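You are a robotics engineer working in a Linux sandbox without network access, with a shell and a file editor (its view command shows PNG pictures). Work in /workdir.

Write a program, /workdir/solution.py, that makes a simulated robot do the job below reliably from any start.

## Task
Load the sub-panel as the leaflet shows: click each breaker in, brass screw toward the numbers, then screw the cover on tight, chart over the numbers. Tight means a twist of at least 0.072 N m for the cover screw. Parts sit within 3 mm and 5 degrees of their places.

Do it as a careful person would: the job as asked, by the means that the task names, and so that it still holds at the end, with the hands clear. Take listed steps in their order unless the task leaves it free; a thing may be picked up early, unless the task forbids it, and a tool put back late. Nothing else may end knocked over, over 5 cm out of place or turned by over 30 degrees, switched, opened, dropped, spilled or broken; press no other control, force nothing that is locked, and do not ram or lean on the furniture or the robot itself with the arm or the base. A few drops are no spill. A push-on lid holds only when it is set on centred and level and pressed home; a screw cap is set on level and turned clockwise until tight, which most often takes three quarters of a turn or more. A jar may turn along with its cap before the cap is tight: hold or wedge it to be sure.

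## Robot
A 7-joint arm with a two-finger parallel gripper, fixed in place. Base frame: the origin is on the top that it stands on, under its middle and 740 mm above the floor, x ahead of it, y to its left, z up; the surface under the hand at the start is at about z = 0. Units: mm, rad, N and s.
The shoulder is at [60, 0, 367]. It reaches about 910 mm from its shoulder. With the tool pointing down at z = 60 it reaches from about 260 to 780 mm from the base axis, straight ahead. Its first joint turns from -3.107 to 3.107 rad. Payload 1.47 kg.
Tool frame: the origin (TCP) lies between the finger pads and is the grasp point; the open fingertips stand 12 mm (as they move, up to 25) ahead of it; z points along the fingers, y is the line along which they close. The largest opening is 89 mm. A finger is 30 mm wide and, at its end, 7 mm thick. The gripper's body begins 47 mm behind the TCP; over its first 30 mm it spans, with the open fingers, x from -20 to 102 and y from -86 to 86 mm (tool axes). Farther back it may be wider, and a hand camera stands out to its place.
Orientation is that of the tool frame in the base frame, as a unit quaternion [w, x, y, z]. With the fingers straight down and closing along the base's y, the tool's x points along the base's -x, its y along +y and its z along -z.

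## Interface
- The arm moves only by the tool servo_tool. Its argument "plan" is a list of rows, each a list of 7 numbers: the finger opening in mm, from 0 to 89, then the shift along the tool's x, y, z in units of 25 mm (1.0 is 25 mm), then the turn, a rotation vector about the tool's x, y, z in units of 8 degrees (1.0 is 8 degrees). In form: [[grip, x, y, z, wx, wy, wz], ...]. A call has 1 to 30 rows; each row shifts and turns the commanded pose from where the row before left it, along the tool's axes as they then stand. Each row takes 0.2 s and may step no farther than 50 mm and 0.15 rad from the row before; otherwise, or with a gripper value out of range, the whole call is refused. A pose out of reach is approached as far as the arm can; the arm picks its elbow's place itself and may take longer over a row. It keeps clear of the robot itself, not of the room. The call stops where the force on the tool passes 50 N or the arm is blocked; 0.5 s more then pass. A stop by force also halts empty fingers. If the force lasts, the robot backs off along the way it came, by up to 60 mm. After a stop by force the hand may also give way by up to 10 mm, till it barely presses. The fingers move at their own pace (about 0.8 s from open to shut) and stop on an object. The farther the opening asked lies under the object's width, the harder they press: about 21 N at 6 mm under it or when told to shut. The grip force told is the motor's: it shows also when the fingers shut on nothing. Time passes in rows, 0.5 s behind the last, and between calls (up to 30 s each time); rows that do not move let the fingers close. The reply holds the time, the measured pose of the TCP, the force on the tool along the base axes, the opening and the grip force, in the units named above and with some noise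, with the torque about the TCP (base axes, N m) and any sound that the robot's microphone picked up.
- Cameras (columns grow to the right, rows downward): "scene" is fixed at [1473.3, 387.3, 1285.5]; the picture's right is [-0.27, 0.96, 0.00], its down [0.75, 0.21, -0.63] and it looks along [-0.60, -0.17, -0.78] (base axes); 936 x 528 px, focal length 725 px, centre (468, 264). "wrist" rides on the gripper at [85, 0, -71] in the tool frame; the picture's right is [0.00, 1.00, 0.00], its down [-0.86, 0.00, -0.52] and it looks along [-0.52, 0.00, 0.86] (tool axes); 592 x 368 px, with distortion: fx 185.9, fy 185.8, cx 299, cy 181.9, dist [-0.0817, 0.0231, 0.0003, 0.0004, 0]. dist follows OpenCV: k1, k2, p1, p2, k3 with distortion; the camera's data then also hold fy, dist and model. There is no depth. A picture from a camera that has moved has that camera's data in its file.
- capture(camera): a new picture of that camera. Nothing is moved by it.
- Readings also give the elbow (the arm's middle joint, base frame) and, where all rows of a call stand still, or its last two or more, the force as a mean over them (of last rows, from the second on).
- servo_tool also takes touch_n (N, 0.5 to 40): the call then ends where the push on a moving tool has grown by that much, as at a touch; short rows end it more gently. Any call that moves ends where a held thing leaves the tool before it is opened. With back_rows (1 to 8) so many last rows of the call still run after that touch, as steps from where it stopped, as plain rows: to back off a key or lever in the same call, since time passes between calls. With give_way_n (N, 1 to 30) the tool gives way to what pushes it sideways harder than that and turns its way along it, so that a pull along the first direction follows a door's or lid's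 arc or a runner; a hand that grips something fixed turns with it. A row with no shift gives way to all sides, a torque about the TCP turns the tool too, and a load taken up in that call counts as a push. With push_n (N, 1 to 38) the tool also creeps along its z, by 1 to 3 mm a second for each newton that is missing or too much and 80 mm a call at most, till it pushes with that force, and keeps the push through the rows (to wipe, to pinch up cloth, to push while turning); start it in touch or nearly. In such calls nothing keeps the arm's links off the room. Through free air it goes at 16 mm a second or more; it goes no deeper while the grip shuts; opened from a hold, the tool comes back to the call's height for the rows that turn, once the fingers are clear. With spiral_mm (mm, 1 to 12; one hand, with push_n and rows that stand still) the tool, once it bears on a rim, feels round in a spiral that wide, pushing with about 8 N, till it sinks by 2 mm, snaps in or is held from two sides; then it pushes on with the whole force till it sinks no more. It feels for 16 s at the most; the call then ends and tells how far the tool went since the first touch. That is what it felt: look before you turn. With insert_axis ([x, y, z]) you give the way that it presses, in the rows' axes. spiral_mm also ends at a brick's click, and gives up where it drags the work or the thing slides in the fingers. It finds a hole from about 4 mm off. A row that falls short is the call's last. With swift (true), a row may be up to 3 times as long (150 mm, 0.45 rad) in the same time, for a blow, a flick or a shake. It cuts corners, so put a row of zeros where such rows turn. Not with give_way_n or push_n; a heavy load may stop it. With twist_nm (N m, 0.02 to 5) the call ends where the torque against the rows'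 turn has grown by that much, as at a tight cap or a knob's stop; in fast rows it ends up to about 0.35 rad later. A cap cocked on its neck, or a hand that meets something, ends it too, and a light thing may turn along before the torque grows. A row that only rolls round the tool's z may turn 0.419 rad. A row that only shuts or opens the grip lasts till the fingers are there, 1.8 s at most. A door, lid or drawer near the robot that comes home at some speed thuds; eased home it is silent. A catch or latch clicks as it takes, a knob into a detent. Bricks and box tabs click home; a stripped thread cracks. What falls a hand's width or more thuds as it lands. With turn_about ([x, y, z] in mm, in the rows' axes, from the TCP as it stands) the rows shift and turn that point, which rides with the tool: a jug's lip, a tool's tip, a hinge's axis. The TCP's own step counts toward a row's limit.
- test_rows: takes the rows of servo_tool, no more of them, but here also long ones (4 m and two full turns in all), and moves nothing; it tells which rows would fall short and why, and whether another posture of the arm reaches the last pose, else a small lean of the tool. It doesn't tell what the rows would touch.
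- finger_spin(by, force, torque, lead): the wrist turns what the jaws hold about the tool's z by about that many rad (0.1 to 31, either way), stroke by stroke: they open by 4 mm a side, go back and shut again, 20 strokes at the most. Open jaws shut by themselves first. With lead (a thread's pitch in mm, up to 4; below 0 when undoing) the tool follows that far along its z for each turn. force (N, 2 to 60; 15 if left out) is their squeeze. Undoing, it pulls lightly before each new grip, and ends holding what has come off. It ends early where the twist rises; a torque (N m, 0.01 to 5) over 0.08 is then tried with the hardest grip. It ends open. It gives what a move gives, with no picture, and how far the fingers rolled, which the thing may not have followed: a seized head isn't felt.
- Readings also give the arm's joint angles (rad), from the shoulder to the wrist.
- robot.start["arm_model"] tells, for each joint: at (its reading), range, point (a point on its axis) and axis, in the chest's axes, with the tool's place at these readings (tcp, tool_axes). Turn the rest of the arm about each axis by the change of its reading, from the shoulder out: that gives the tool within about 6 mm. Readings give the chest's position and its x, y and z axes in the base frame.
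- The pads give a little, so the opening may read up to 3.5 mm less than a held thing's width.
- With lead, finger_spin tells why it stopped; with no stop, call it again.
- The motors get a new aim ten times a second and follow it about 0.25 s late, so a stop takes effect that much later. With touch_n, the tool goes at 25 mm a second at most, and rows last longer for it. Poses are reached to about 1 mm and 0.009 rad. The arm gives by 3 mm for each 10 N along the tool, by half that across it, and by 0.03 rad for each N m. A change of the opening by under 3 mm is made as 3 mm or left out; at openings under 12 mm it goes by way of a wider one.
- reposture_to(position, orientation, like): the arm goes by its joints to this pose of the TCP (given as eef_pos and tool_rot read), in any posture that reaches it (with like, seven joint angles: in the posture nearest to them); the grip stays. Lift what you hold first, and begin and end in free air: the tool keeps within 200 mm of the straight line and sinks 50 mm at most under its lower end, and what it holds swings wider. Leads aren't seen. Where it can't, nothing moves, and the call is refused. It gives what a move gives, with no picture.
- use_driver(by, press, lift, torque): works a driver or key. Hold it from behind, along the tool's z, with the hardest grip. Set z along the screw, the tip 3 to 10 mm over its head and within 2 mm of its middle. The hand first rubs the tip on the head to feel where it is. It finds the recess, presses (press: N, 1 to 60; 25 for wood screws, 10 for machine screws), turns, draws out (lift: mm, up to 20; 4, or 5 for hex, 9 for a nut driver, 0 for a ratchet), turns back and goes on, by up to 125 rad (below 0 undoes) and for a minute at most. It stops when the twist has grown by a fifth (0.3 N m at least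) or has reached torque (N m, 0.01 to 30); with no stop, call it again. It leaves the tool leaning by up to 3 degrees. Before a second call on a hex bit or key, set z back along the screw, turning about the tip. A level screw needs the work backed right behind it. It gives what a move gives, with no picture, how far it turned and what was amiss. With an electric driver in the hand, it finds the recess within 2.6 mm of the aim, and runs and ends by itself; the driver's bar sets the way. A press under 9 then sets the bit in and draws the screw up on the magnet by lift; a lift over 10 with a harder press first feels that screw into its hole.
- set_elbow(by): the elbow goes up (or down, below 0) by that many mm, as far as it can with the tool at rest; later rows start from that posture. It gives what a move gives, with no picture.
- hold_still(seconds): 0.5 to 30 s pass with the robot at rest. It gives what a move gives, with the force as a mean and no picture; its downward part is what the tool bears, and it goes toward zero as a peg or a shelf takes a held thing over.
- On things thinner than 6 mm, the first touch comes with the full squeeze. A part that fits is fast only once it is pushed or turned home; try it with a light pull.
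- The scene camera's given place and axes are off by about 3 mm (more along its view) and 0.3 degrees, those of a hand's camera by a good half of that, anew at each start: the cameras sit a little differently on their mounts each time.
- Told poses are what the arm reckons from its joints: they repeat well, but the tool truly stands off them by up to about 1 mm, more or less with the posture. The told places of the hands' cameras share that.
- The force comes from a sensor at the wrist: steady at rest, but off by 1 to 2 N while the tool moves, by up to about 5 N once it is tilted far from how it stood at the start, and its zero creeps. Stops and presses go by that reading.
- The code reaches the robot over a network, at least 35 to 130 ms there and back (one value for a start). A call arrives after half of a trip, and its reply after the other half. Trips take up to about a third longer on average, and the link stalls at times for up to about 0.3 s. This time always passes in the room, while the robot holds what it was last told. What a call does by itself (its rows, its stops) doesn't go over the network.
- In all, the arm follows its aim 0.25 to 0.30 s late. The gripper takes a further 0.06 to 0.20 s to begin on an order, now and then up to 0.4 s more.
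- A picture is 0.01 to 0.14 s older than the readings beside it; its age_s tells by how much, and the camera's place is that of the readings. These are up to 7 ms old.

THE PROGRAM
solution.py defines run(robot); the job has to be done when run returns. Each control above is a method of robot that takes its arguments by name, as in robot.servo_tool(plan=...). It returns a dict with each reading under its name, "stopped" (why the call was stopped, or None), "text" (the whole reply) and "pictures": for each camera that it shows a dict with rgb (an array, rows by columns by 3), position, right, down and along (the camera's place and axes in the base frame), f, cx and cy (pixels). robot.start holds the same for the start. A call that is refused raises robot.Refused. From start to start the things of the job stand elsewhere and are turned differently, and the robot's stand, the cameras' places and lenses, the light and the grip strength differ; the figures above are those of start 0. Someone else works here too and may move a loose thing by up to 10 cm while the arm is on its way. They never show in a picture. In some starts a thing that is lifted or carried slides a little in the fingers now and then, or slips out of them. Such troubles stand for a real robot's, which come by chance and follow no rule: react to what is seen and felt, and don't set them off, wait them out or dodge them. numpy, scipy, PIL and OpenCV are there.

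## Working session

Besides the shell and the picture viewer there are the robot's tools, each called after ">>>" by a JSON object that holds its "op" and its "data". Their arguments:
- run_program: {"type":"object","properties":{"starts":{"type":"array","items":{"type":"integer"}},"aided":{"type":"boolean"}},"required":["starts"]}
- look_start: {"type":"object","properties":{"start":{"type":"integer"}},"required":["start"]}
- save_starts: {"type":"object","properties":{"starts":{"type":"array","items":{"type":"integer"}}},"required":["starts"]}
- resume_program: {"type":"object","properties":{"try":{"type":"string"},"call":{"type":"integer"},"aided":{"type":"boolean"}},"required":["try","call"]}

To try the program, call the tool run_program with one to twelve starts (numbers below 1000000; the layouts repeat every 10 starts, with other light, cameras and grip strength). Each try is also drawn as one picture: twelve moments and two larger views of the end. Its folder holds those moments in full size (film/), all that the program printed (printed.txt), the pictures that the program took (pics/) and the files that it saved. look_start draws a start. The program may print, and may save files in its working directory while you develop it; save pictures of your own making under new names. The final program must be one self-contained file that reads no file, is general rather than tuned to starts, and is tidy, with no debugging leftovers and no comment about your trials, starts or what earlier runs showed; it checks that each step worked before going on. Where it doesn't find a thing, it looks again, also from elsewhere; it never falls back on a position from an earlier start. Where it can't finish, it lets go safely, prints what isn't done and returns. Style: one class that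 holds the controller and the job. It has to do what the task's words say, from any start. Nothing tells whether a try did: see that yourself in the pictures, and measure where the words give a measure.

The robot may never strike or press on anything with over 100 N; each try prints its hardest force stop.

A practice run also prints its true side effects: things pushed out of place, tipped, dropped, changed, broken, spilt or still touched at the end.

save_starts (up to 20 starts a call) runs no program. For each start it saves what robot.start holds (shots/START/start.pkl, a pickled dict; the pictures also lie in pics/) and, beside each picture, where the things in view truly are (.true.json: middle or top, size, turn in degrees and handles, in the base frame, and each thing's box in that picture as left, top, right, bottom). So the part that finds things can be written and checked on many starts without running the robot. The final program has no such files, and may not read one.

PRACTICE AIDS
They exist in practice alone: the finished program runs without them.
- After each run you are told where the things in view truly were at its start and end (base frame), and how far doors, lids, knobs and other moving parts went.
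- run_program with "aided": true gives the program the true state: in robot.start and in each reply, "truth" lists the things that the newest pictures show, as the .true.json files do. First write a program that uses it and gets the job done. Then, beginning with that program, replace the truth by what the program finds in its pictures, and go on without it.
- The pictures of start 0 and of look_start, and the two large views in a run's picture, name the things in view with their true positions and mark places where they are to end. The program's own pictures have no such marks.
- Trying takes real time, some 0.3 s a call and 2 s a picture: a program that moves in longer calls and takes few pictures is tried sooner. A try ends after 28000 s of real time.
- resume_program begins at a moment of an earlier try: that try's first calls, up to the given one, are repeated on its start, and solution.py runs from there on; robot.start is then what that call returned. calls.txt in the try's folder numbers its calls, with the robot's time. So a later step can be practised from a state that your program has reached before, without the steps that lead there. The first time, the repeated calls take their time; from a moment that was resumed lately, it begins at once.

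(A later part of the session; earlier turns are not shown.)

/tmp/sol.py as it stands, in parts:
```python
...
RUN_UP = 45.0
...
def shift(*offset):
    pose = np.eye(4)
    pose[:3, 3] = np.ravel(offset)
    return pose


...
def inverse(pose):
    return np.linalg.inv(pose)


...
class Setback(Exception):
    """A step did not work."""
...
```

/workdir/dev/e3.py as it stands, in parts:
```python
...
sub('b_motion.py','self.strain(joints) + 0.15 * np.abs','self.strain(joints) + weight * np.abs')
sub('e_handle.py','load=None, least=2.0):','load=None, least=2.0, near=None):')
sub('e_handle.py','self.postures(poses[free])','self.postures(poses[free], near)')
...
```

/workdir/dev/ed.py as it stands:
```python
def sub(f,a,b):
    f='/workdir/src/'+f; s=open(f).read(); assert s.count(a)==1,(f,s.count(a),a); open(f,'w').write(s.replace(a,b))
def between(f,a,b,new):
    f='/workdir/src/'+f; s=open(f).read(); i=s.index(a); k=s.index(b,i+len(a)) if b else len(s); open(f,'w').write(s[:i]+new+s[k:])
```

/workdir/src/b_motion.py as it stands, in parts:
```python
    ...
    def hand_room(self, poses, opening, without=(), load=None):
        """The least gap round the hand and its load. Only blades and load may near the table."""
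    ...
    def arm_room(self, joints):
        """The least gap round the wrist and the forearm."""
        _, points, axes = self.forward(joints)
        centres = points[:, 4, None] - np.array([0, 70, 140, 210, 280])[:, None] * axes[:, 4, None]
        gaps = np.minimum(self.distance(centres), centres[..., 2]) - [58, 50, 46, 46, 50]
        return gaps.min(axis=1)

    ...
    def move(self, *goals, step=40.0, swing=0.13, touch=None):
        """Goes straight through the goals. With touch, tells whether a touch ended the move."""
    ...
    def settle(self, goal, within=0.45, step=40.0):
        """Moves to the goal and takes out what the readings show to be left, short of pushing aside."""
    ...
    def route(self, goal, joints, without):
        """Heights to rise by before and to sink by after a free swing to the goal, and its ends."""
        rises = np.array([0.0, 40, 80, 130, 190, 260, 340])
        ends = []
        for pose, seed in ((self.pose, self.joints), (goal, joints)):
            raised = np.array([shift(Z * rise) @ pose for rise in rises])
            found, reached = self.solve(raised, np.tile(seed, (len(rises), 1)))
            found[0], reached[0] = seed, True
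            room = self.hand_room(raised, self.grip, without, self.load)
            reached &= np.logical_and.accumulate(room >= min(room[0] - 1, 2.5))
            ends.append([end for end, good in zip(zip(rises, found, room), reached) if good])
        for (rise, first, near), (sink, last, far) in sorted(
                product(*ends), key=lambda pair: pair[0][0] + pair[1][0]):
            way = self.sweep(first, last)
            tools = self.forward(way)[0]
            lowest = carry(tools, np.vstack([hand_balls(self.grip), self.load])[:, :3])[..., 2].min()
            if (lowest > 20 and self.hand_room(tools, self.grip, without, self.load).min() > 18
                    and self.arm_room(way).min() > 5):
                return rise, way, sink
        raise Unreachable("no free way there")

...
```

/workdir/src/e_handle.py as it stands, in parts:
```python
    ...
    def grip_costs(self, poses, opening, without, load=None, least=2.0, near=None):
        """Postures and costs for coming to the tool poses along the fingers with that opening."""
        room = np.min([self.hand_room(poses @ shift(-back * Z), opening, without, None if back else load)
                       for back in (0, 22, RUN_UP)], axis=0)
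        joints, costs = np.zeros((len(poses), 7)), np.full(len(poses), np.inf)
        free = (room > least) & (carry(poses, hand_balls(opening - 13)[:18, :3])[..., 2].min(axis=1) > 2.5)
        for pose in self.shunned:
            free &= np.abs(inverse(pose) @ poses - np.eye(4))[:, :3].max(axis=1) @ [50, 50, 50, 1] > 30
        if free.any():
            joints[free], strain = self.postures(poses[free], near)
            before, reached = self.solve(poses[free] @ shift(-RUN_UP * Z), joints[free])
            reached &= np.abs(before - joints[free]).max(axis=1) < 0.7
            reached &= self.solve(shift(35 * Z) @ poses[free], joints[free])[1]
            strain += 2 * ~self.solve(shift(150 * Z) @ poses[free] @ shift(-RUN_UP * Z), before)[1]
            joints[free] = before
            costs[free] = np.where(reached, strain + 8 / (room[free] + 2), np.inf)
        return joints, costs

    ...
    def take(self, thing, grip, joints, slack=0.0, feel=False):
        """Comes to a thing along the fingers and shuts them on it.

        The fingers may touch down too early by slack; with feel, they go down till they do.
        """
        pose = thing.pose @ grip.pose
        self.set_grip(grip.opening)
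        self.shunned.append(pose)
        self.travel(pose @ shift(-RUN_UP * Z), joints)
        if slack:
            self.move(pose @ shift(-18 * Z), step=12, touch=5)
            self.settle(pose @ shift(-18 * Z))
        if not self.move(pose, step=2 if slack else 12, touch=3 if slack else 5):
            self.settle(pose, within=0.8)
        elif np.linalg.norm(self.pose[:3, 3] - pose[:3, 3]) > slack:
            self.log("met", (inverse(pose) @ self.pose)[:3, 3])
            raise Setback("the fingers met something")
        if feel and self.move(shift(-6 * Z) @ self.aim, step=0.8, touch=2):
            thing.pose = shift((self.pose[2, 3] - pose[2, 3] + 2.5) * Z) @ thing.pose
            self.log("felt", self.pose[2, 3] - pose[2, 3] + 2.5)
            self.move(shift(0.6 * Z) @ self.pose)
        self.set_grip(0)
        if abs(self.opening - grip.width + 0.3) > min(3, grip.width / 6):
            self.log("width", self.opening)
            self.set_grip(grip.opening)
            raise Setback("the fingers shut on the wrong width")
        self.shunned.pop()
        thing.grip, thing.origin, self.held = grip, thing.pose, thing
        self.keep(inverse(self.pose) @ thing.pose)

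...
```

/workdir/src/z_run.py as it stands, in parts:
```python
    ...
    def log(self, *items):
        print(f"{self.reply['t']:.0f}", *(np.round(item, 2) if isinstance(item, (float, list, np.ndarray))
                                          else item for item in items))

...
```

```bash
cd /workdir; cat src/f_breakers.py src/g_cover.py
```

```text
    # ---------------------------------------------------------------------------------- breakers

    def choose_breaker(self):
        """The breaker for the next slot that is easiest to take, or else one that hems it in."""
        def effort(breaker):
            costs = self.pick_costs(breaker, GRIPS)[1]
            steep = np.array([grip.pose[2, 2] > -0.49 for grip in GRIPS])
            return min(costs[:2].min() - 3, (costs + 4 * steep).min())

        fitting = [breaker for breaker in self.breakers if breaker.colour == ORDER[self.filled]]
        if not fitting:
            raise Setback(f"no {ORDER[self.filled]} breaker is in sight")
        askew = [breaker for breaker in self.breakers if breaker.rest == "askew"]
        best = min(askew or fitting, key=effort)
        for breaker in sorted(self.breakers, key=lambda other: np.linalg.norm(
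                carry(other.pose, 32 * Z) - carry(best.pose, 32 * Z)))[:4]:
            if np.isfinite(effort(breaker)):
                return breaker
        raise Setback("no way to take the breaker")

    def inspect(self, breaker):
        """Looks closely at a breaker and its neighbours; gives the view."""
        middle = carry(breaker.pose, 32 * Z)
        view = self.look(middle, 190, without=[breaker])
        for other in self.breakers:
            place, before = carry(other.pose, 32 * Z), other.pose
            near = np.linalg.norm(place - middle) < 130
            plain = self.shown([view], None, carry(before, BREAKER_CORNERS[:16]), [other]) > 0.9
            if other.rest != "askew" and (other is breaker or near and plain):
                agreement = self.fit_breaker([view], other)
                self.log("inspect", other.colour, other.rest, agreement, other.sure,
                         carry(other.pose, 32 * Z) - place)
                if agreement < (0.55 if other is breaker else 0.25):
                    raise Setback("a breaker is not where it was")
                if other is not breaker:
                    other.pose = before
        return view

    def places(self, breaker, stance, bare):
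        """Poses in which a breaker would rest in that stance on bare table, the nearest first."""
        here = carry(breaker.pose, 32 * Z) * [1, 1, 0]
        spots = here + np.array(list(product(range(-360, 361, 20), range(-360, 361, 20), [0])))
        spots = spots[np.abs(np.linalg.norm(spots - BASE, axis=1) - 450) < 190]
        spots = spots[np.argsort(np.linalg.norm(spots - here, axis=1))]
        poses = np.array([shift(spot) for spot in spots[bare(spots)]]).reshape(-1, 1, 4, 4)
        poses = (poses @ [turn(Z * k * 30 * DEG) @ stance for k in range(12)]).reshape(-1, 4, 4)
        volume = list(product((-17, 0, 17), range(-42, 43, 7), range(-4, 78, 9)))
        return poses[bare(carry(poses, volume)).all(axis=1)][:1500] if len(poses) else poses

    def best_place(self, breaker, grip, joints, places, sequels):
        """The cost of the best place to set a breaker down at, for one of the next grips, and it."""
        load = box_balls(BREAKER, 12.5, inverse(grip.pose)) + [0, 0, 0, 8]
        room = self.hand_room(places @ grip.pose, grip.opening, [breaker], load)
        costs = np.linalg.norm(places[:, :3, 3] - breaker.pose[:3, 3], axis=1) / 400 + 10 / np.maximum(room, 1e-3)
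        costs += np.maximum(160 - self.inland(carry(places, 32 * Z)), 0) ** 2 / 2500
        some = np.argsort(costs + self.random.random(len(places)))[:70]
        costs = costs[some] + self.grip_costs(places[some] @ grip.pose, grip.opening, [breaker], load, 5, joints)[1]
        places, costs = places[some[np.argsort(costs)[:10]]], np.sort(costs)[:10]
        costs += np.min([self.grip_costs(places @ sequel.pose, sequel.opening, [breaker], None, 6)[1]
                         for sequel in sequels], axis=0)
        return costs.min(), places[costs.argmin()]

    def plan_setting(self, breaker, view):
        """How to take a breaker and where to set it down: upright, or else where it is freer."""
        joints, costs = self.pick_costs(breaker, GRIPS)
        bare = self.bare_table(view, breaker)
        stances = sorted(((rest, RESTS[rest] @ turn(Z * half)) for rest in ("lying", "on end") for half in (0, np.pi)),
                         key=lambda pair: -pair[1][2, :3] @ breaker.pose[2, :3])
        for rest, stance in [("upright", np.eye(4))] + stances:
            sequels = [grip for grip in GRIPS if max(grip.pose[2, 2], (stance @ grip.pose)[2, 2]) < -0.55]
            sequels = sequels[:2 if rest == "upright" else 4]
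            places, plans = self.places(breaker, stance, bare), []
            for k in np.argsort(costs)[:np.isfinite(costs).sum() if len(places) else 0]:
                if len(plans) < 3 and (stance @ GRIPS[k].pose)[2, 2] < -0.49:
                    cost, place = self.best_place(breaker, GRIPS[k], joints[k], places, sequels)
                    plans += [(costs[k] + cost, k, place)] if np.isfinite(cost) else []
            if plans:
                _, k, place = min(plans, key=lambda plan: plan[0])
                return GRIPS[k], joints[k], rest, place
        return None

    def refit_held(self, view):
        """Sees how the breaker sits in the fingers now."""
        breaker = self.held
        if not self.holding():
            raise Setback("the breaker has slipped out")
        breaker.pose = before = view.tool @ breaker.in_hand
        parts = [("black", BREAKER[0]), (breaker.colour, BREAKER[1])]
        agreement = self.fit([view], breaker, parts, (0.6, 0.3, 2.5, 0.01, 0.015, 0.005),
                             view.tool @ shift(15 * Z), reach=8)
        change = inverse(before) @ breaker.pose
        self.log("held", agreement, change[:3, 3], Rotation.from_matrix(change[:3, :3]).as_rotvec() / DEG)
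        if agreement > 0.45:
            self.keep(inverse(view.tool) @ breaker.pose)
        return agreement

    def set_anew(self, breaker, view):
        """Takes a breaker and sets it down so that it is a step nearer to being seated."""
        plan = self.plan_setting(breaker, view) or self.plan_setting(
            breaker, self.look(carry(breaker.pose, 32 * Z), 380))
        if not plan:
            raise Setback("no place to set the breaker down")
        grip, joints, rest, place = plan
        self.log("set", rest, np.arccos(-grip.pose[2, 2]) / DEG, grip.width, place[:2, 3])
        self.take(breaker, grip, joints)
        self.travel(shift(25 * Z) @ place @ inverse(breaker.in_hand))
        self.refit_held(self.snap())
        self.set_down(place)
        breaker.pose, breaker.rest = place, rest

    def fill(self, count):
        """Notes how many slots hold their breakers."""
        self.filled = count
        self.panel.boxes = PANEL + [tuple(np.add(box, np.repeat([x, 0, FLOOR], 2)))
                                    for x in SLOTS[:count] for box in BREAKER]

    def press_home(self):
        """Where breakers were heard to come loose, pushes on the heads, clear of the toggles."""
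        for x in SLOTS[:self.filled][::-1]:
            if self.clicked == self.filled:
                return
            poses = np.array([self.panel.pose @ downward([x, -16, FLOOR + BREAKER[1][5] + fingertip(0)], heading)
                              for heading in (np.pi / 2, -np.pi / 2)])
            tool = poses[self.travel_best(shift(45 * Z) @ poses, np.zeros(2))]
            self.set_grip(0)
            self.move(shift(9 * Z) @ tool, step=10, touch=2)
            self.settle(shift(6 * Z) @ tool)
            if not self.move(shift(-3 * Z) @ tool, step=0.7, touch=2):
                raise Setback("a breaker has left its slot")
            self.log("press", x, (self.pose - tool)[:3, 3], self.clicked)
            for force in (12, 28, 1):
                self.press(force, self.plumb(), rows=5)
            self.log("pressed", (self.pose - tool)[:3, 3], self.clicked)
            self.move(shift(45 * Z) @ self.pose)
        self.clicked = self.filled

    def clicks_in(self):
        """Pushes the held breaker home; tells whether it clicked or withstands a light pull."""
        for force in (28, 36):
            if "snap" in str(self.press(force, rows=8).get("heard")):
                return True
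            self.press(2)
            if self.move(shift(5 * Z) @ self.aim, step=1, touch=5):
                return True
            self.move(shift(-10 * Z) @ self.aim, step=1.5, touch=4)
        return False

    def seat(self, breaker):
        """Clicks the held breaker into the next slot."""
        def over(height, aside=0.0):
            return self.panel.pose @ shift(SLOTS[self.filled] + aside, 0, FLOOR + height) @ inverse(breaker.in_hand)

        self.travel(over(90, 3))
        view = self.snap()
        self.refit_held(view)
        before = self.panel.pose
        agreement = self.fit_panel([view], (3, 3, 0, 0, 0, 0.02), reach=5)
        self.log("panel", agreement, (inverse(before) @ self.panel.pose)[:2, 3])
        if agreement < 0.35:
            raise Setback("the panel is not where it was")
        self.move(over(75, 3))
        if self.move(over(24, 3), step=10, touch=5):
            raise Setback("the breaker met something over its slot")
        self.settle(over(20, 0.6))
        self.move(shift(-23 * Z) @ self.aim, step=1.5, touch=4)
        self.log("touch", (inverse(over(0)) @ self.pose)[:3, 3])
        if self.pose[2, 3] - over(0)[2, 3] > 11:
            self.press(10, spiral_mm=3)
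            self.log("spiral", (inverse(over(0)) @ self.pose)[:3, 3], self.reply.get("heard"))
        if not self.clicks_in():
            raise Setback("the breaker did not click in")
        self.log("push", (inverse(over(0)) @ self.pose)[:3, 3], self.reply["ft_force"], self.reply.get("heard"))
        self.press(2)
        self.breakers = [other for other in self.breakers if other is not breaker]
        self.fill(self.filled + 1)
        self.release(70)

    def load_slot(self, number):
        """Stands a breaker of the right colour up, takes it from above and seats it."""
        for _ in range(12):
            self.press_home()
            if self.filled >= number:
                return
            breaker = self.choose_breaker()
            view = self.inspect(breaker)
            joints, costs = self.pick_costs(breaker, GRIPS[:2])
            slot = self.panel.pose @ shift(SLOTS[self.filled], 0, FLOOR)
            costs += [self.postures(slot @ grip.pose, near)[1][0] for grip, near in zip(GRIPS, joints)]
            if breaker.colour == ORDER[self.filled] and breaker.rest == "upright" and np.isfinite(costs.min()):
                if breaker.sure < 0.4:
                    raise Setback("the brass screw does not show")
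                self.take(breaker, GRIPS[costs.argmin()], joints[costs.argmin()])
                self.seat(breaker)
                continue
            try:
                self.set_anew(breaker, view)
            except Unreachable:
                if self.held:
                    raise
        raise Setback("the breaker would not stand where it can be taken")

    # ------------------------------------------------------------------------------------- cover

    def cover_errors(self):
        """How far each knob of the cover is from its place on the panel, in the panel's frame."""
        knobs = np.array([[KNOB, 0, 0], [-KNOB, 0, 0]])
        return carry(inverse(self.panel.pose) @ self.cover.pose, knobs) - knobs - (RIM + 2) * Z

    def see_cover(self):
        """Looks closely at the cover, and at the panel where the cover lies on it."""
        middle = self.cover.pose[:3, 3]
        near = middle - unit((middle - BASE) * [1, 1, 0]) * max(np.linalg.norm(middle - BASE) - 700, 0) / 2
        views = [self.look(near, distance, bearing(middle - BASE) + side * DEG, [self.cover])
                 for distance, side in ((280, 50), (200, -50))]
        before = self.cover.pose
        agreement = max(self.fit_cover(views, reach=reach) for reach in (14, 5))
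        self.log("cover", agreement, (inverse(before) @ self.cover.pose)[:3, 3], self.cover.pose[:3, 3], self.cover.pose[2, :2] / DEG)
        if agreement < 0.5:
            raise Setback("the cover is not where it was")
        if np.abs(self.cover_errors()).max() < 40:
            before = self.panel.pose
            agreement = self.fit_panel(views, (3, 3, 0, 0, 0, 0.02), reach=3)
            self.log("panel", agreement, (inverse(before) @ self.panel.pose)[:2, 3], self.cover_errors().ravel())

    def laid_pose(self, grip):
        """Where the cover is let go: on the rim and the breakers, with room for the inner finger."""
        side = np.sign(grip.pose[1, 3])
        rise = FLOOR - RIM + BREAKER[1 if side > 0 else 2][5]
        return (self.panel.pose @ shift(0, 105 * side, RIM) @ turn(-X * side * np.arctan(rise / 113))
                @ shift(0, -91 * side, 2))

    def lift_costs(self, pose, grips, least=3.0):
        """Postures and costs for lifting the cover from a pose and laying it on, grip by grip."""
        tools = np.array([pose @ grip.pose for grip in grips])
        joints, costs = self.grip_costs(tools, 89, [self.cover], least=least)
        for k in np.flatnonzero(np.isfinite(costs)):
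            costs[k] += grips[k].cost + self.postures(self.laid_pose(grips[k]) @ grips[k].pose, joints[k])[1][0]
        return joints, costs + self.jitter(len(grips))

    def slide_costs(self, goal, joints, costs):
        """The costs of the knob grips, with that of sliding the cover to a pose added."""
        some = np.flatnonzero(np.isfinite(costs))
        extra = np.zeros(len(costs))
        if len(some):
            ends = np.array([goal @ KNOB_GRIPS[k].pose for k in some])
            after, reached = self.solve(ends, joints[some])
            reached &= self.hand_room(ends, 42, [self.cover]) > 4
            extra[some] = np.where(reached, self.strain(after), np.inf)
        return costs + extra

    def nearer_pose(self):
        """The nearest level pose that the cover can be slid to and then lifted from."""
        start = flat(self.cover.pose[:3, 3], bearing(self.cover.pose[:3, 0]))
        moves = np.array(list(product(range(-210, 211, 15), range(-210, 211, 15), np.arange(-6, 7) * 8 * DEG)))
        poses = np.array([shift(x, y, 0) @ start @ turn(Z * angle) for x, y, angle in moves])
        holds = np.array([grip.pose for grip in STRIP_GRIPS])
        far = np.linalg.norm(carry(poses, carry(holds, WRIST)) - SHOULDER, axis=2) > REACH - 14
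        efforts = (np.hypot(moves[:, 0], moves[:, 1]) / 40 + 3 * np.abs(moves[:, 2]) + self.jitter(len(moves)))
        costs = np.where(far, np.inf, efforts[:, None] + [2 * grip.cost for grip in STRIP_GRIPS])
        rim = box_balls(COVER, 10)[:, :3]
        rim = rim[(np.abs(rim[:, :2]) > [160, 100]).any(axis=1)]
        picks = self.pick_costs(self.cover, KNOB_GRIPS)
        if not np.isfinite(picks[1].min()):
            raise Setback("no knob of the cover is within reach")
        least = min(self.distance(carry(start, rim), [self.cover]).min() - 1, 16)
        for k in np.argsort(costs.min(axis=1))[:np.isfinite(costs.min(axis=1)).sum()]:
            way = np.array([shift(x, y, 0) @ start @ turn(Z * angle)
                            for x, y, angle in np.linspace(0, moves[k], 7)])
            if self.distance(carry(way, rim), [self.cover]).min() > least:
                grips = [STRIP_GRIPS[i] for i in np.flatnonzero(costs[k] < costs[k].min() + 1.1)]
                if (np.isfinite(self.lift_costs(poses[k], grips, 14)[1]).any()
                        and np.isfinite(self.slide_costs(poses[k], *picks)).any()):
                    self.log("nearer", moves[k])
                    return poses[k]
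        raise Setback("the cover cannot be brought within reach")

    def slide_cover(self, goal, end=0):
        """Slides the cover by a knob, by that at one end if so told, to a pose in its plane."""
        joints, costs = self.pick_costs(self.cover, KNOB_GRIPS)
        costs = self.slide_costs(goal, joints, costs)
        costs += [20 * (grip.pose[0, 3] * end < 0) + abs(end * grip.pose[1, 1]) for grip in KNOB_GRIPS]
        if not np.isfinite(costs.min()):
            raise Setback("no knob of the cover is within reach")
        grip = KNOB_GRIPS[costs.argmin()]
        knob = np.sign(grip.pose[0, 3]) * KNOB * X
        start, finish = carry(self.cover.pose, knob), carry(goal, knob)
        motion = (flat([*finish[:2], start[2] + 2 * (not end)], bearing(goal[:3, 0]))
                  @ inverse(flat(start, bearing(self.cover.pose[:3, 0]))))
        self.take(self.cover, grip, joints[costs.argmin()])
        try:
            self.log("slide", knob, grip.pose[:3, 2], finish - start, self.opening)
            if not self.move(motion @ self.pose, step=1.5 if end else 8, swing=0.04, touch=9 if end else 20):
                self.settle(self.aim)
            self.log("slid", self.reply["stopped"], self.reply["ft_force"], self.reply["torque"])
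        finally:
            self.release()

    def lay_cover(self, grip, joints):
        """Lifts the cover and lays it on the panel, where it is then nearly in place."""
        self.log("lift", grip.pose[:3, 3], grip.pose[:3, 2])
        self.take(self.cover, grip, joints, slack=7)
        self.load[:, 3] += 15  # The plate sags and sways.
        self.log("gripped", (inverse(grip.pose) @ inverse(self.cover.in_hand))[:3, 3], self.opening)
        self.move(shift(25 * Z) @ self.aim, step=8)
        tool = self.laid_pose(grip) @ inverse(self.cover.in_hand)
        self.travel(shift(35 * Z) @ tool)
        self.settle(shift(22 * Z) @ tool, step=10)
        self.move(shift(-4 * Z) @ tool, step=2, touch=6)
        self.log("laid", (self.pose - tool)[:3, 3], self.reply["stopped"])
        self.release()

    def cover_panel(self):
        """Brings the cover within reach, lays it on and slides it till it lies flat and true."""
        for _ in range(12):
            self.see_cover()
            errors = self.cover_errors()
            tilt = abs(self.cover.pose[2, 1]) * 108
            if np.abs(errors[:, :2]).max() < 0.8 and max(np.abs(errors[:, 2]).max(), tilt) < 3.5:
                return
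            if np.abs(errors).max() < 40:
                self.slide_cover(self.panel.pose @ shift(0, 0, RIM + 2), (1, -1)[np.abs(errors[:, 1]).argmax()])
                continue
            joints, costs = self.lift_costs(self.cover.pose, STRIP_GRIPS)
            if np.isfinite(costs.min()):
                self.lay_cover(STRIP_GRIPS[costs.argmin()], joints[costs.argmin()])
            else:
                self.slide_cover(self.nearer_pose())
        raise Setback("the cover does not lie true")
```

```bash
cd /workdir; cat src/h_screws.py src/i_driver.py src/z_run.py; cat dev/wrap.py dev/build.py dev/rep.sh dev/lg.sh
```

```text
    # ------------------------------------------------------------------------------------ screws

    def hole(self, side):
        """The mouth of the cover's hole on that side, as near as can be over that of its lug."""
        return (carry(self.cover.pose, [0, LUG * side, 0]) + carry(self.panel.pose, [0, LUG * side, RIM + 2])) / 2

    def see_screw(self, place, radius=25):
        """Looks closely at a place; gives the screw that lies there, or None."""
        views = []
        for side, least in ((80, 0.72), (-80, 0.81)):
            views.append(self.look(place, 150, bearing(place - BASE) + side * DEG))
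            score, pose = self.match(views, SCREW_PATTERN, place, radius, 0.5, masks=self.open_masks(views))[0]
            self.log("screw", score, pose[:2, 3], bearing(pose[:3, 0]) / DEG)
            if score < least:
                return None
            place, radius = pose[:3, 3], 18
        return SimpleNamespace(pose=pose @ SCREW_REST, boxes=SCREW, view=views[-1])

    def find_screw(self):
        """Finds a screw among the specks on the table; where there is none, looks the table over."""
        self.set_grip(89)
        for stations, height in (([], 0), (LOW_STATIONS, 220), (MORE_STATIONS + NEAR_STATIONS, 290)):
            if stations:
                views = self.overview(stations, height)
                found = self.match(views, SPECK_PATTERN, (380, 0), 480, 2, 8, 22, self.open_masks(views))
                self.log("specks", np.array([[score, *pose[:2, 3]] for score, pose in found]).ravel())
                self.specks = [pose[:3, 3] for score, pose in found if score > 0.68]
            while self.specks:
                try:
                    screw = self.see_screw(self.specks.pop(0))
                except Unreachable:
                    continue
                if screw:
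                    return screw
        raise Setback("no screw is in sight")

    def free_screw(self, screw):
        """Lays a screw where it can be taken from above; gives the place."""
        joints, costs = self.pick_costs(screw, SCREW_GRIPS)
        if not np.isfinite(costs.min()):
            raise Setback("no way to take the screw")
        grip, joints = SCREW_GRIPS[costs.argmin()], joints[costs.argmin()]
        moves = np.array(list(product(range(-200, 201, 20), range(-200, 201, 20), [0])))
        places = np.array([shift(move) @ screw.pose for move in moves])
        places[:, 2, 3] = SCREW_REST[2, 3]
        around = np.array(list(product(range(-30, 31, 6), range(-24, 25, 6), [0])))
        far = np.linalg.norm(moves, axis=1)
        bare = self.bare_table(screw.view, screw)(carry(places, around)).all(axis=1) & (far > 30)
        costs = far[bare] / 100 + sum(
            self.grip_costs(places[bare] @ hold.pose, hold.opening, [], None, 25, near)[1]
            for hold, near in ((grip, joints), (SCREW_GRIPS[0], None))) if bare.any() else far + np.inf
        if not np.isfinite(costs.min()):
            raise Setback("no place to lay the screw down")
        place = places[bare][costs.argmin()]
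        self.log("free screw", grip.width, grip.pose[:3, 2], place[:3, 3])
        self.take(screw, grip, joints, feel=True)
        self.travel(shift(25 * Z) @ place @ inverse(screw.in_hand))
        self.set_down(place)
        return place[:3, 3]

    def upright_poses(self, point, length, count=36):
        """Tool poses that hold the held thing tip down on a point, turned all ways about it."""
        tip = turn(Y * np.pi / 2) @ shift(-length * X) @ inverse(self.held.in_hand)
        return np.array([flat(point, heading) @ tip for heading in np.arange(count) * 2 * np.pi / count])

    def drop_in(self, side):
        """Feels with the held screw for the hole on that side, and lets it drop in."""
        poses = self.upright_poses(self.hole(side), 16)
        costs = self.grip_costs(poses, 22, [self.cover])[1]
        costs[self.hand_room(shift(-9 * Z) @ poses, 22) < 0.3] = np.inf
        costs += self.jitter(len(poses))
        tool = poses[self.travel_best(shift(25 * Z) @ poses, costs)]
        self.log("insert", tool[:3, 2], self.joints, self.opening)
        for offset in PROBES:
            if not self.holding():
                raise Setback("the screw has slipped")
            self.settle(shift(1.1 * offset + 3.5 * Z) @ tool, within=0.3, step=10)
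            self.move(shift(-12.5 * Z) @ self.aim, step=1, touch=2)
            self.log("probe", (self.pose - tool)[:3, 3], self.opening)
            if tool[2, 3] - self.pose[2, 3] > 5.5:
                return self.release()
            self.move(shift((tool[2, 3] + 3.5 - self.aim[2, 3]) * Z) @ self.aim)
        raise Setback("the screw did not find its hole")

    def over_hole(self, side):
        """Takes the empty hand over a hole, fingers down; gives the pose with their tips on it."""
        poses = np.array([downward(self.hole(side) + 25 * Z, heading) for heading in np.arange(12) * 30 * DEG])
        return poses[self.travel_best(shift(30 * Z) @ poses, self.jitter(len(poses)))]

    def head_height(self, tool):
        """Feels with the shut fingers how far a screw's head stands over the cover."""
        self.move(shift(20 * Z) @ tool)
        self.set_grip(0)
        self.move(shift(14 * Z) @ tool)
        self.move(shift(-2 * Z) @ tool, step=1, touch=2)
        height = self.pose[2, 3] - tool[2, 3] + 25 - fingertip(0)
        self.move(shift(20 * Z) @ tool)
        self.log("head", height)
        return height

    def start_screw(self, side):
        """Finds a screw and stands it in the hole on that side."""
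        for _ in range(4):
            screw = self.find_screw()
            self.specks.insert(0, screw.pose[:3, 3] * [1, 1, 0])
            joints, costs = self.pick_costs(screw, SCREW_GRIPS[:1])
            if np.isfinite(costs[0]):
                self.take(screw, SCREW_GRIPS[0], joints[0], feel=True)
                self.specks.pop(0)
                self.drop_in(side)
                if self.head_height(self.over_hole(side)) < 2.5:
                    raise Setback("the screw did not stay in its hole")
                return
            self.specks[0] = self.free_screw(screw) * [1, 1, 0]
        raise Setback("the screw would not lie where it can be taken")

    def run_down(self, side):
        """Spins the screw in that hole down with the fingers, till its head bears on the cover."""
        stalled = False
        for _ in range(8):
            tool = self.over_hole(side)
            height = self.head_height(tool)
            if height < 2.5:
                raise Setback("the screw is not in its hole")
            if height < 4.9 and stalled:
                return
            self.set_grip(22)
            self.settle(shift((height - 3.3) * Z) @ tool, step=5)
            self.set_grip(0)
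            self.log("grip", self.opening, self.reply["ft_force"])
            self.press(3)
            reply = self.note(self.robot.finger_spin(by=float(min((height - 3) / 0.8 * 2 * np.pi, 31)),
                                                     force=15, torque=0.055, lead=0.8))
            self.log("spin", reply.get("fingers rolled"), reply.get("strokes"), reply["stopped"], (self.pose - tool)[:3, 3])
            stalled = reply["stopped"] or height < 4.5
            self.aim, self.grip = self.pose.copy(), 22.0
            self.move(shift(20 * Z) @ self.aim)
        raise Setback("the screw does not go down")

    # ------------------------------------------------------------------------------------ driver

    def see_driver(self):
        """Looks closely at the driver."""
        self.driver.pose = before = flat(self.driver.pose[:3, 3] * [1, 1, 0], bearing(self.driver.pose[:3, 0])) @ DRIVER_REST
        self.set_grip(89)
        view = self.look(carry(before, 50 * X), 210, bearing(before[:3, 0]), [self.driver])
        agreement = max(self.fit([view], self.driver, DRIVER_PARTS, ON_TABLE, reach=reach) for reach in (7, 3))
        eye = carry(inverse(self.driver.pose), self.eye(view))
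        self.driver.pose = self.driver.pose @ shift(14 * (eye[0] - 33) / eye[2] * X)  # The bands show on the handle's top.
        self.log("driver", agreement, (inverse(before) @ self.driver.pose)[:3, 3], self.driver.pose[:3, 3])
        if agreement < 0.45:
            raise Setback("the driver is not where it was")

    def freer_pose(self):
        """The nearest pose, well away from the table's edge, in which the driver can be taken from behind."""
        start, grip = self.driver.pose, DRIVER_GRIPS[0]
        heading = bearing(start[:3, 0])
        bare = self.bare_table(self.look(carry(start, -60 * X), 360, heading + np.pi), self.driver)
        poses = np.array([flat([start[0, 3] + x, start[1, 3] + y, 0], heading + angle) @ DRIVER_REST for x, y, angle
                          in product(range(-252, 253, 12), range(-252, 253, 12), np.arange(-2, 3) * 12 * DEG)])
        around = carry(poses, list(product(range(-70, 171, 12), range(-48, 49, 12), [0]))) * [1, 1, 0]
        poses = poses[(bare(around) | (self.distance(around, [self.driver]) < 45)).all(axis=1)]
        ends = [-46 * X, TIP * X]
        costs = np.linalg.norm(carry(poses, ends) - carry(start, ends), axis=2).sum(axis=1) / 40
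        load = box_balls(DRIVER, 12.5, inverse(grip.pose)) + [0, 0, 0, 8]
        room = self.hand_room(poses @ grip.pose, grip.opening, [self.driver], load)
        some = [k for k in np.argsort(costs) if room[k] > 7][:60]
        if some:
            costs = costs[some] + self.grip_costs(poses[some] @ grip.pose, grip.opening, [self.driver], least=7)[1]
            if np.isfinite(costs.min()):
                return poses[some[costs.argmin()]]
        raise Setback("no free place for the driver")

    def shift_driver(self, goal):
        """Moves the lying driver to a pose, just over the table where the way is free."""
        joints, costs = self.pick_costs(self.driver, SHIFT_GRIPS)
        for k in np.flatnonzero(np.isfinite(costs)):
            grip = SHIFT_GRIPS[k]
            costs[k] += self.grip_costs(np.array([goal @ grip.pose]), grip.opening, [self.driver], near=joints[k])[1][0]
        if not np.isfinite(costs.min()):
            raise Setback("no way to shift the driver")
        grip = SHIFT_GRIPS[costs.argmin()]
        self.log("shift", grip.width, grip.pose[:3, 2], (inverse(self.driver.pose) @ goal)[:3, 3])
        self.take(self.driver, grip, joints[costs.argmin()], slack=3)
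        self.driver_places.append(self.driver.origin)
        start, end = shift(10 * Z) @ self.pose, shift(10 * Z) @ goal @ inverse(self.driver.in_hand)
        if angle_between(start, end) < 0.5 and self.hand_room(
                np.linspace(start, end, 12), self.opening, load=self.load).min() > 1:
            self.move(start, end, step=8, swing=0.05)
        else:
            self.travel(shift(15 * Z) @ end)
        self.set_down(goal, 10)

    def take_driver(self):
        """Takes the driver from behind, after making room for the hand where that is needed."""
        for _ in range(3):
            self.see_driver()
            joints, costs = self.pick_costs(self.driver, DRIVER_GRIPS)
            if np.isfinite(costs.min()):
                self.take(self.driver, DRIVER_GRIPS[costs.argmin()], joints[costs.argmin()], slack=3)
                self.driver_places.append(self.driver.origin)
                self.log("took", self.opening, self.driver.grip.pose[:3, 2])
                return
            self.shift_driver(self.freer_pose())
        raise Setback("no way to take the driver")

    def over_screw(self, side):
        """Stands the held driver over a screw; gives the pose with its tip on the cover, and how far it can turn."""
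        poses = self.upright_poses(self.hole(side), TIP)
        first, costs = self.postures(shift(30 * Z) @ poses)
        joints, free, spans = first, np.isfinite(costs), np.zeros(len(poses))
        for k in range(17):
            after, reached = self.solve(np.roll(poses, k, axis=0), joints)
            free &= reached & (np.abs(after - joints).max(axis=1) < 0.5) & (self.arm_room(after) > 5)
            joints, spans = after, np.where(free, k * 10 * DEG, spans)
            costs += free * self.strain(after) / 8
        best = np.argmin(costs - 8 * spans + self.jitter(len(poses)))
        if spans[best] < 100 * DEG:
            raise Unreachable("the driver cannot be turned there")
        self.travel(shift(30 * Z) @ poses[best], first[best])
        return poses[best], spans[best]

    def tip(self):
        return carry(self.pose @ self.driver.in_hand, TIP * X)

    def feel(self, tool, above):
        """Lowers the driver from above a tool pose till it touches; gives how far off the pose that is."""
        self.move(shift((tool[2, 3] + above - self.aim[2, 3]) * Z) @ self.aim, shift(above * Z) @ tool, step=10)
        if not (self.move(shift(-above * Z) @ tool, step=0.9, touch=2) and self.holding()):
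            raise Setback("the driver's tip is not where it should be")
        return (self.pose - tool)[:3, 3]

    def wind(self, angle, zero):
        """Turns the driver clockwise about its tip while pressing it; gives the twist on it.

        zero is what the force reads in free air; it shows in the torque by the sensor's lever.
        """
        axis, rows = self.driver.in_hand[:3, 0], int(abs(angle) / (2.5 * DEG)) + 1
        reply = self.note(self.robot.servo_tool(
            plan=[[self.grip, 0, 0, 0, *(axis * angle / rows / (8 * DEG)).tolist()]] * rows, push_n=9.0,
            insert_axis=axis.tolist(), turn_about=carry(self.driver.in_hand, TIP * X).tolist()))
        self.aim = self.pose.copy()
        if not self.holding():
            raise Setback("the driver has slipped out")
        aside = np.cross(self.tip() - self.pose[:3, 3], reply["ft_force"] - zero) + np.cross(self.pose[:3, :3] @ SENSOR, zero)
        return reply["torque"][2] - aside[2] / 1000

    def turn_tight(self, span, zero):
        """Turns the screw under the driver by that angle at most; tells whether it came tight."""
        slack, twists, turned = np.mean([self.wind(0, zero) for _ in range(3)]), [0.0], 0.0
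        while turned < span and min(twists[-2:]) < TIGHT:
            step = (4 if twists[-1] > 0.09 else 8) * DEG
            twists.append(self.wind(step, zero) - slack)
            turned += step
        self.log("twists", turned / DEG, slack, zero, twists, self.tip(), self.reply.get("heard"))
        for _ in range(8 * int(twists[-1] > 0.06)):
            if self.wind(-3 * DEG, zero) - slack < 0.06:
                break
        self.press(1, self.driver.in_hand[:3, 0])
        self.move(shift(25 * Z) @ self.pose, step=4)
        return min(twists[-2:]) >= TIGHT

    def find_recess(self, side, tool):
        """Feels with the driver for the recess of the screw on that side, and leaves the tip in it.

        Each touch tells cover, head or recess by its height; that narrows down where the screw is.
        """
        level = self.feel(shift(-25 * side * self.panel.pose[:3, 1]) @ tool, 14)[2]
        tool = shift(level * Z) @ tool
        grid = np.array(list(product(np.arange(-16, 16.1, 0.25), np.arange(-7, 7.1, 0.25))))
        odds = np.exp(-(grid ** 2).sum(axis=1) / 5) + 0.03 * np.exp(-((grid / [9, 3]) ** 2).sum(axis=1))
        places = grid @ [unit(np.cross(tool[:3, 1], Z)), tool[:3, 1] * [1, 1, 0]]
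        for count in range(45):
            touch = places[odds.argmax()] + self.feel(shift(places[odds.argmax()]) @ tool, 8)
            apart = np.linalg.norm((places - touch)[:, :2], axis=1)
            cover, head = ramp(apart, 5, 6.8), ramp(apart, 0.5, 1.7) * (1 - ramp(apart, 4.8, 6))
            odds *= 0.03 + (cover if touch[2] < 0.8 else head if touch[2] > 3.3 else 0.4 * (1 - cover - head))
            odds /= odds.sum()
            if 0.8 <= touch[2] <= 3.3 and odds[apart < 2].sum() > 0.3:
                self.log("recess", count, level, touch)
                error = (self.hole(side) - self.tip()) * [1, 1, 0] - level * Z
                return self.keep(inverse(self.pose) @ shift(error) @ self.pose @ self.driver.in_hand)
        raise Setback("the driver did not find the screw's recess")

    def tighten(self, side):
        """Turns the screw on that side tight with the driver."""
        if not self.held:
            self.take_driver()
        for _ in range(6):
            tool, span = self.over_screw(side)
            zero = self.rest(1.5)
            self.find_recess(side, tool)
            if self.turn_tight(span, zero):
                return
        raise Setback("the screw does not come tight")

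    def return_driver(self):
        """Lays the driver back where it was found."""
        if self.held:
            self.put_back()
        ends = [-46 * X, TIP * X]
        for _ in range(4):
            self.see_driver()
            if np.abs(carry(self.driver.pose, ends) - carry(self.driver_places[0], ends)).max() < 20:
                return
            self.shift_driver(self.driver_places[0])
        raise Setback("the driver is not back in its place")

    # ----------------------------------------------------------------------------------- the job

    def log(self, *items):
        print(f"{self.reply['t']:.0f}", *(np.round(item, 2) if isinstance(item, (float, list, np.ndarray))
                                          else item for item in items))

    def recover(self):
        """After a setback: takes back what the hand still holds, and draws the hand clear."""
        self.aim = self.pose.copy()
        self.rest()
        if self.held and self.opening > 2:
            try:
                return self.put_back()
            except Setback:
                if self.held and self.opening > 2:
                    self.move(shift(-self.pose[2, 3] * Z) @ self.aim, step=4, touch=4)
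                    return self.release()
        if self.held:
            self.held.pose = self.pose @ self.held.in_hand
        self.held, self.load = None, np.zeros((0, 4))
        if self.pose[2, 3] < 130:
            self.move(self.aim @ shift(-RUN_UP * Z), step=15)

    def attempt(self, step, *arguments):
        """Carries a step out; where it fails, looks at things afresh and tries again."""
        self.shunned = []
        for self.tries in range(6):
            try:
                if self.tries:
                    self.recover()
                    if step != self.survey:
                        self.look_again()
                return step(*arguments)
            except (Setback, self.robot.Refused) as setback:
                trouble = setback
                self.log("SETBACK", setback)
        raise Setback(trouble)

    def withdraw(self):
        """Lets go of whatever is held and takes the hand up, clear of everything."""
        self.tries = 0
        for step in (self.recover, lambda: self.overview(NEAR_STATIONS[1:2])):
            try:
                step()
            except (Setback, self.robot.Refused) as setback:
                print(f"While withdrawing the hand: {setback}.")

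    def work(self):
        """Does the job step by step, and tells what is left undone if a step cannot be done."""
        sides = {"upper": 1, "lower": -1}
        steps = [("find the things", self.survey)]
        steps += [(f"click breaker {number} in", self.load_slot, number) for number in range(1, len(ORDER) + 1)]
        steps += [("lay the cover on", self.cover_panel)]
        steps += [(f"{verb} the {name} screw", step, side) for (verb, step), (name, side) in product(
            (("start", self.start_screw), ("run down", self.run_down), ("tighten", self.tighten)), sides.items())]
        steps += [("put the driver back", self.return_driver)]
        for count, (_, *step) in enumerate(steps):
            if count < self.checkpoint(count): continue
            try:
                self.attempt(*step)
            except Setback as setback:
                print(f"Stopped, as {setback}. Not done: {'; '.join(name for name, *_ in steps[count:])}.")
                break
        else:
            print("The sub-panel is loaded and its cover is screwed on tight.")
        self.withdraw()


def run(robot):
    SubPanelJob(robot).work()


# ---- development wrapper ----
import pickle, base64, time, traceback
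class Counter:
    def __init__(s, robot, start, n):
        s._r, s.start, s.n, s.Refused, s.caps, s.truth = robot, start, n, robot.Refused, 0, None
    def __getattr__(s, name):
        f = getattr(s._r, name)
        def call(**k):
            r = f(**k)
            s.n += 1
            print(s.n, name, {a: (b if a != 'plan' else (len(b), np.round(np.sum(b, 0)[1:4] * 25, 1).tolist(), b[-1][0])) for a, b in k.items() if a not in ('like', 'orientation', 'position')},
                  *[f"{a}={r[a]}" for a in ('t', 'eef_pos', 'ft_force', 'torque', 'opening', 'heard', 'stopped') if r.get(a) is not None], file=CALLS, flush=True)
            if name == 'capture':
                s.caps += 1; s.truth = r.get('truth'); s.pic = r['pictures']
            return r
        return call
class Dev(SubPanelJob):
    def state(s): return {k: v for k, v in vars(s).items() if k not in ('robot', 'reply')}
    def checkpoint(s, count=None):
        if count is not None:
            if count < getattr(s, 'stage', s.filled + 1 if s.panel else 0): return 99
            s.stage = count
        pickle.dump((s.robot.n, s.state()), open(f'ck_{s.robot.n}.pkl', 'wb')); s.log('CHECKPOINT', s.robot.n, 'stage', count); return 0
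    def snap(s):
        v = super().snap(); pic = dict(s.robot.pic['wrist']); pic['rgb'] = cv2.imencode('.png', np.asarray(pic['rgb']))[1]
        pickle.dump({'pic': pic, 'state': s.state(), 'truth': s.robot.truth}, open(f'v{s.robot.n:04d}.pkl', 'wb')); return v
    def log(s, *items):
        print(f"{s.robot.n} t{s.reply['t']:.0f}", *(np.round(i, 2) if isinstance(i, (float, list, np.ndarray)) else i for i in items), file=LOG, flush=True)
def run(robot):
    global LOG, CALLS
    CALLS = open('trace.txt', 'w')
    LOG = open('log.txt', 'w'); np.set_printoptions(suppress=True, linewidth=200)
    n, state = pickle.loads(base64.b64decode(STATE)) if STATE else (0, None)
    start = robot.start
    if state:
        start = {**MODEL, **start}
        if 'eef_pos' not in start: start.update(robot.hold_still(seconds=0.5)); n += 1
    j = Dev(Counter(robot, start, n))
    if state: vars(j).update(state); j.note(start)
    if j.cover: j.cover.boxes = COVER
    t0 = time.time()
    try:
        globals().get('experiment', Dev.work)(j)
    except Exception:
        print(traceback.format_exc()[-200:]); j.log(traceback.format_exc())
    j.log('END', time.time() - t0, time.process_time())
    print('filled', j.filled, 'calls', j.robot.n)
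import glob,sys,base64
def source():
    s=open('/workdir/src/a_head.py').read(); i=s.index('\n\ndef unit')
    s=s[:i]+open('/workdir/src/a1_looks.py').read()+s[i:]
    for f in sorted(glob.glob('/workdir/src/*.py')):
        if not f.endswith(('a_head.py','a1_looks.py')):
            t=open(f).read(); s+=('\n' if f.endswith('b_motion.py') else '')+t
    return s
if __name__=='__main__':
    ck=[a for a in sys.argv[1:] if a.endswith('.pkl')]; extra=[a for a in sys.argv[1:] if a.endswith('.py')]
    st=base64.b64encode(open(ck[0],'rb').read()).decode() if ck else ''
    open('/workdir/solution.py','w').write(source()+open('/workdir/dev/wrap.py').read()+open('/workdir/dev/model.py').read()+f'STATE={st!r}\n'+''.join(open(f).read() for f in extra))
#!/bin/bash
for d in /workdir/runs/$1_start*; do echo "== $d $(grep END $d/log.txt) snaps $(grep -c 'push.*snap' $d/log.txt) highcarry $(grep -c 'carry False' $d/log.txt)"; grep "SETBACK\|stray\|spiral\|push.*None\|Error\|set lying\|breakers " $d/log.txt | cut -c1-${2:-120} | head -${3:-14}; done
#!/bin/bash
d=$(ls -d /workdir/runs/* | tail -1); grep -v "^  \|^$" $d/log.txt | sed 's/the force on the tool changed by as much as was asked[^[]*/TOUCH /' | cut -c1-${1:-150} | tail -${2:-40}
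```

```bash
cd /workdir/dev; cat ed.py off.py py; cat > /tmp/e.py <<'EOF'
from ed import *
# 1 press home after the cover and at the end
sub('z_run.py','''steps += [("lay the cover on", self.cover_panel)]''','''steps += [("lay the cover on", self.cover_panel), ("make sure of the breakers", self.press_home)]''')
sub('z_run.py','''steps += [("put the driver back", self.return_driver)]''','''steps += [("put the driver back", self.return_driver), ("make sure of the breakers", self.press_home)]''')
# 3 recover
sub('z_run.py','''        if self.pose[2, 3] < 130:
            self.move(self.aim @ shift(-RUN_UP * Z), step=15)''','''        if self.pose[2, 3] < 130:
            self.move(shift(RUN_UP * (Z if self.tries % 3 == 2 else -self.pose[:3, 2])) @ self.aim, step=15)''')
sub('z_run.py','in range(6):\n            try:','in range(8):\n            try:')
# 7 arm room
sub('e_handle.py','''            reached &= np.abs(before - joints[free]).max(axis=1) < 0.7
''','''            reached &= (np.abs(before - joints[free]).max(axis=1) < 0.7) & (self.arm_room(before) > 12)
''')
sub('b_motion.py','''            room = self.hand_room(raised, self.grip, without, self.load)
            reached &= np.logical_and.accumulate(room >= min(room[0] - 1, 2.5))
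            ends.append([end for end, good in zip(zip(rises, found, room), reached) if good])
        for (rise, first, near), (sink, last, far) in sorted(
                product(*ends), key=lambda pair: pair[0][0] + pair[1][0]):
''','''            for room in (self.hand_room(raised, self.grip, without, self.load), self.arm_room(found)):
                reached &= np.logical_and.accumulate(room >= min(room[0] - 1, 2.5))
            ends.append(list(zip(rises[reached], found[reached])))
        for (rise, first), (sink, last) in sorted(product(*ends), key=lambda pair: pair[0][0] + pair[1][0]):
''')
# take
between('e_handle.py','''        if slack:
            self.move(pose @ shift(-18 * Z), step=12, touch=5)''','''        if feel and''','''        for aside in (0, 1.3, -1.3)[:3 if slack else 1]:
            goal = pose @ shift(aside * Y)
            if slack:
                self.move(goal @ shift(-18 * Z), step=12, touch=5)
                self.settle(goal @ shift(-18 * Z))
            if not self.move(goal, step=2 if slack else 12, touch=3 if slack else 5):
                self.settle(goal, within=0.8)
                break
            self.log("met", (inverse(goal) @ self.pose)[:3, 3])
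            if np.linalg.norm(self.pose[:3, 3] - goal[:3, 3]) < slack:
                break
        else:
            raise Setback("the fingers met something")
''')
EOF
./py /tmp/e.py; sed -n 30,70p ../src/e_handle.py
```

```text
def sub(f,a,b):
    f='/workdir/src/'+f; s=open(f).read(); assert s.count(a)==1,(f,s.count(a),a); open(f,'w').write(s.replace(a,b))
def between(f,a,b,new):
    f='/workdir/src/'+f; s=open(f).read(); i=s.index(a); k=s.index(b,i+len(a)) if b else len(s); open(f,'w').write(s[:i]+new+s[k:])
import sys,pickle,glob,time,os
sys.path.insert(0,'/workdir/dev')
from build import source
open('/tmp/sol.py','w').write(source()); sys.path.insert(0,'/tmp')
from sol import *
from sheet import sheet
np.set_printoptions(precision=2,suppress=True,linewidth=200)
def job(s):
    st=pickle.load(open(f'/workdir/shots/{s%20}/start.pkl','rb'))
    return SubPanelJob(SimpleNamespace(start=st))
def view(j,f):
    d=pickle.load(open(f,'rb')); j.pose=d['pose']; j.opening=d['opening']; j.joints=d['q']; return j.develop(d['pic'])
def views(j,s,pat): return [view(j,f) for f in sorted(glob.glob(f'/workdir/runs/018_start{s}/{pat}.pkl'))]
def truth(s,n): return [t for t in pickle.load(open(f'/workdir/runs/018_start{s}/truth.pkl','rb')) if n in t['name']]
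def yaw(p): return bearing(p[:3,0])/DEG
def wrap(a): return (a+180)%360-180
def show(v,sc=1):
    im=(np.clip(v.rgb*0.8,0,1)**0.8*255).astype(np.uint8)
    return cv2.resize(im,None,fx=sc,fy=sc,interpolation=cv2.INTER_CUBIC)
def draw(j,v,th,parts,sc=2,im=None):
    im=show(v,sc) if im is None else im
    l,f,n,w=j.edges(v,th.pose,parts,j.obstacles([th])+[(th.pose,th.boxes)],2.5)
    p=j.project(v,carry(th.pose,l))
    for a,b,c in zip(p,f,w):
        ok=np.linalg.norm(a-b)<1 and c>.5
        cv2.circle(im,tuple(np.int32((a+.5)*sc*8-4)),8,(0,255,0) if ok else (255,0,255),-1,shift=3)
    return im
def load(f):
    d=pickle.load(open(f,'rb')); j=job(0); vars(j).update(d['state']); d['pic']['rgb']=cv2.imdecode(d['pic']['rgb'],1); j.reply={'t':0}; j.truth=d['truth']
    return j,j.develop(d['pic'])
def state(f):
    j=job(0); vars(j).update(pickle.load(open(f,'rb'))[1]); j.reply={'t':0}; return j
#!/bin/bash
cd /workdir/dev; PYTHONPATH=/workdir/dev:$PYTHONPATH python3 "$@"

    def take(self, thing, grip, joints, slack=0.0, feel=False):
        """Comes to a thing along the fingers and shuts them on it.

        The fingers may touch down too early by slack; with feel, they go down till they do.
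        """
        pose = thing.pose @ grip.pose
        self.set_grip(grip.opening)
        self.shunned.append(pose)
        self.travel(pose @ shift(-RUN_UP * Z), joints)
        for aside in (0, 1.3, -1.3)[:3 if slack else 1]:
            goal = pose @ shift(aside * Y)
            if slack:
                self.move(goal @ shift(-18 * Z), step=12, touch=5)
                self.settle(goal @ shift(-18 * Z))
            if not self.move(goal, step=2 if slack else 12, touch=3 if slack else 5):
                self.settle(goal, within=0.8)
                break
            self.log("met", (inverse(goal) @ self.pose)[:3, 3])
            if np.linalg.norm(self.pose[:3, 3] - goal[:3, 3]) < slack:
                break
        else:
            raise Setback("the fingers met something")
        if feel and self.move(shift(-6 * Z) @ self.aim, step=0.8, touch=2):
            thing.pose = shift((self.pose[2, 3] - pose[2, 3] + 2.5) * Z) @ thing.pose
            self.log("felt", self.pose[2, 3] - pose[2, 3] + 2.5)
            self.move(shift(0.6 * Z) @ self.pose)
        self.set_grip(0)
        if abs(self.opening - grip.width + 0.3) > min(3, grip.width / 6):
            self.log("width", self.opening)
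            self.set_grip(grip.opening)
            raise Setback("the fingers shut on the wrong width")
        self.shunned.pop()
        thing.grip, thing.origin, self.held = grip, thing.pose, thing
        self.keep(inverse(self.pose) @ thing.pose)

    def keep(self, pose):
        """Notes how the held thing sits in the tool frame."""
        self.held.in_hand = pose
        self.load = box_balls(self.held.boxes, 12.5, pose)
```

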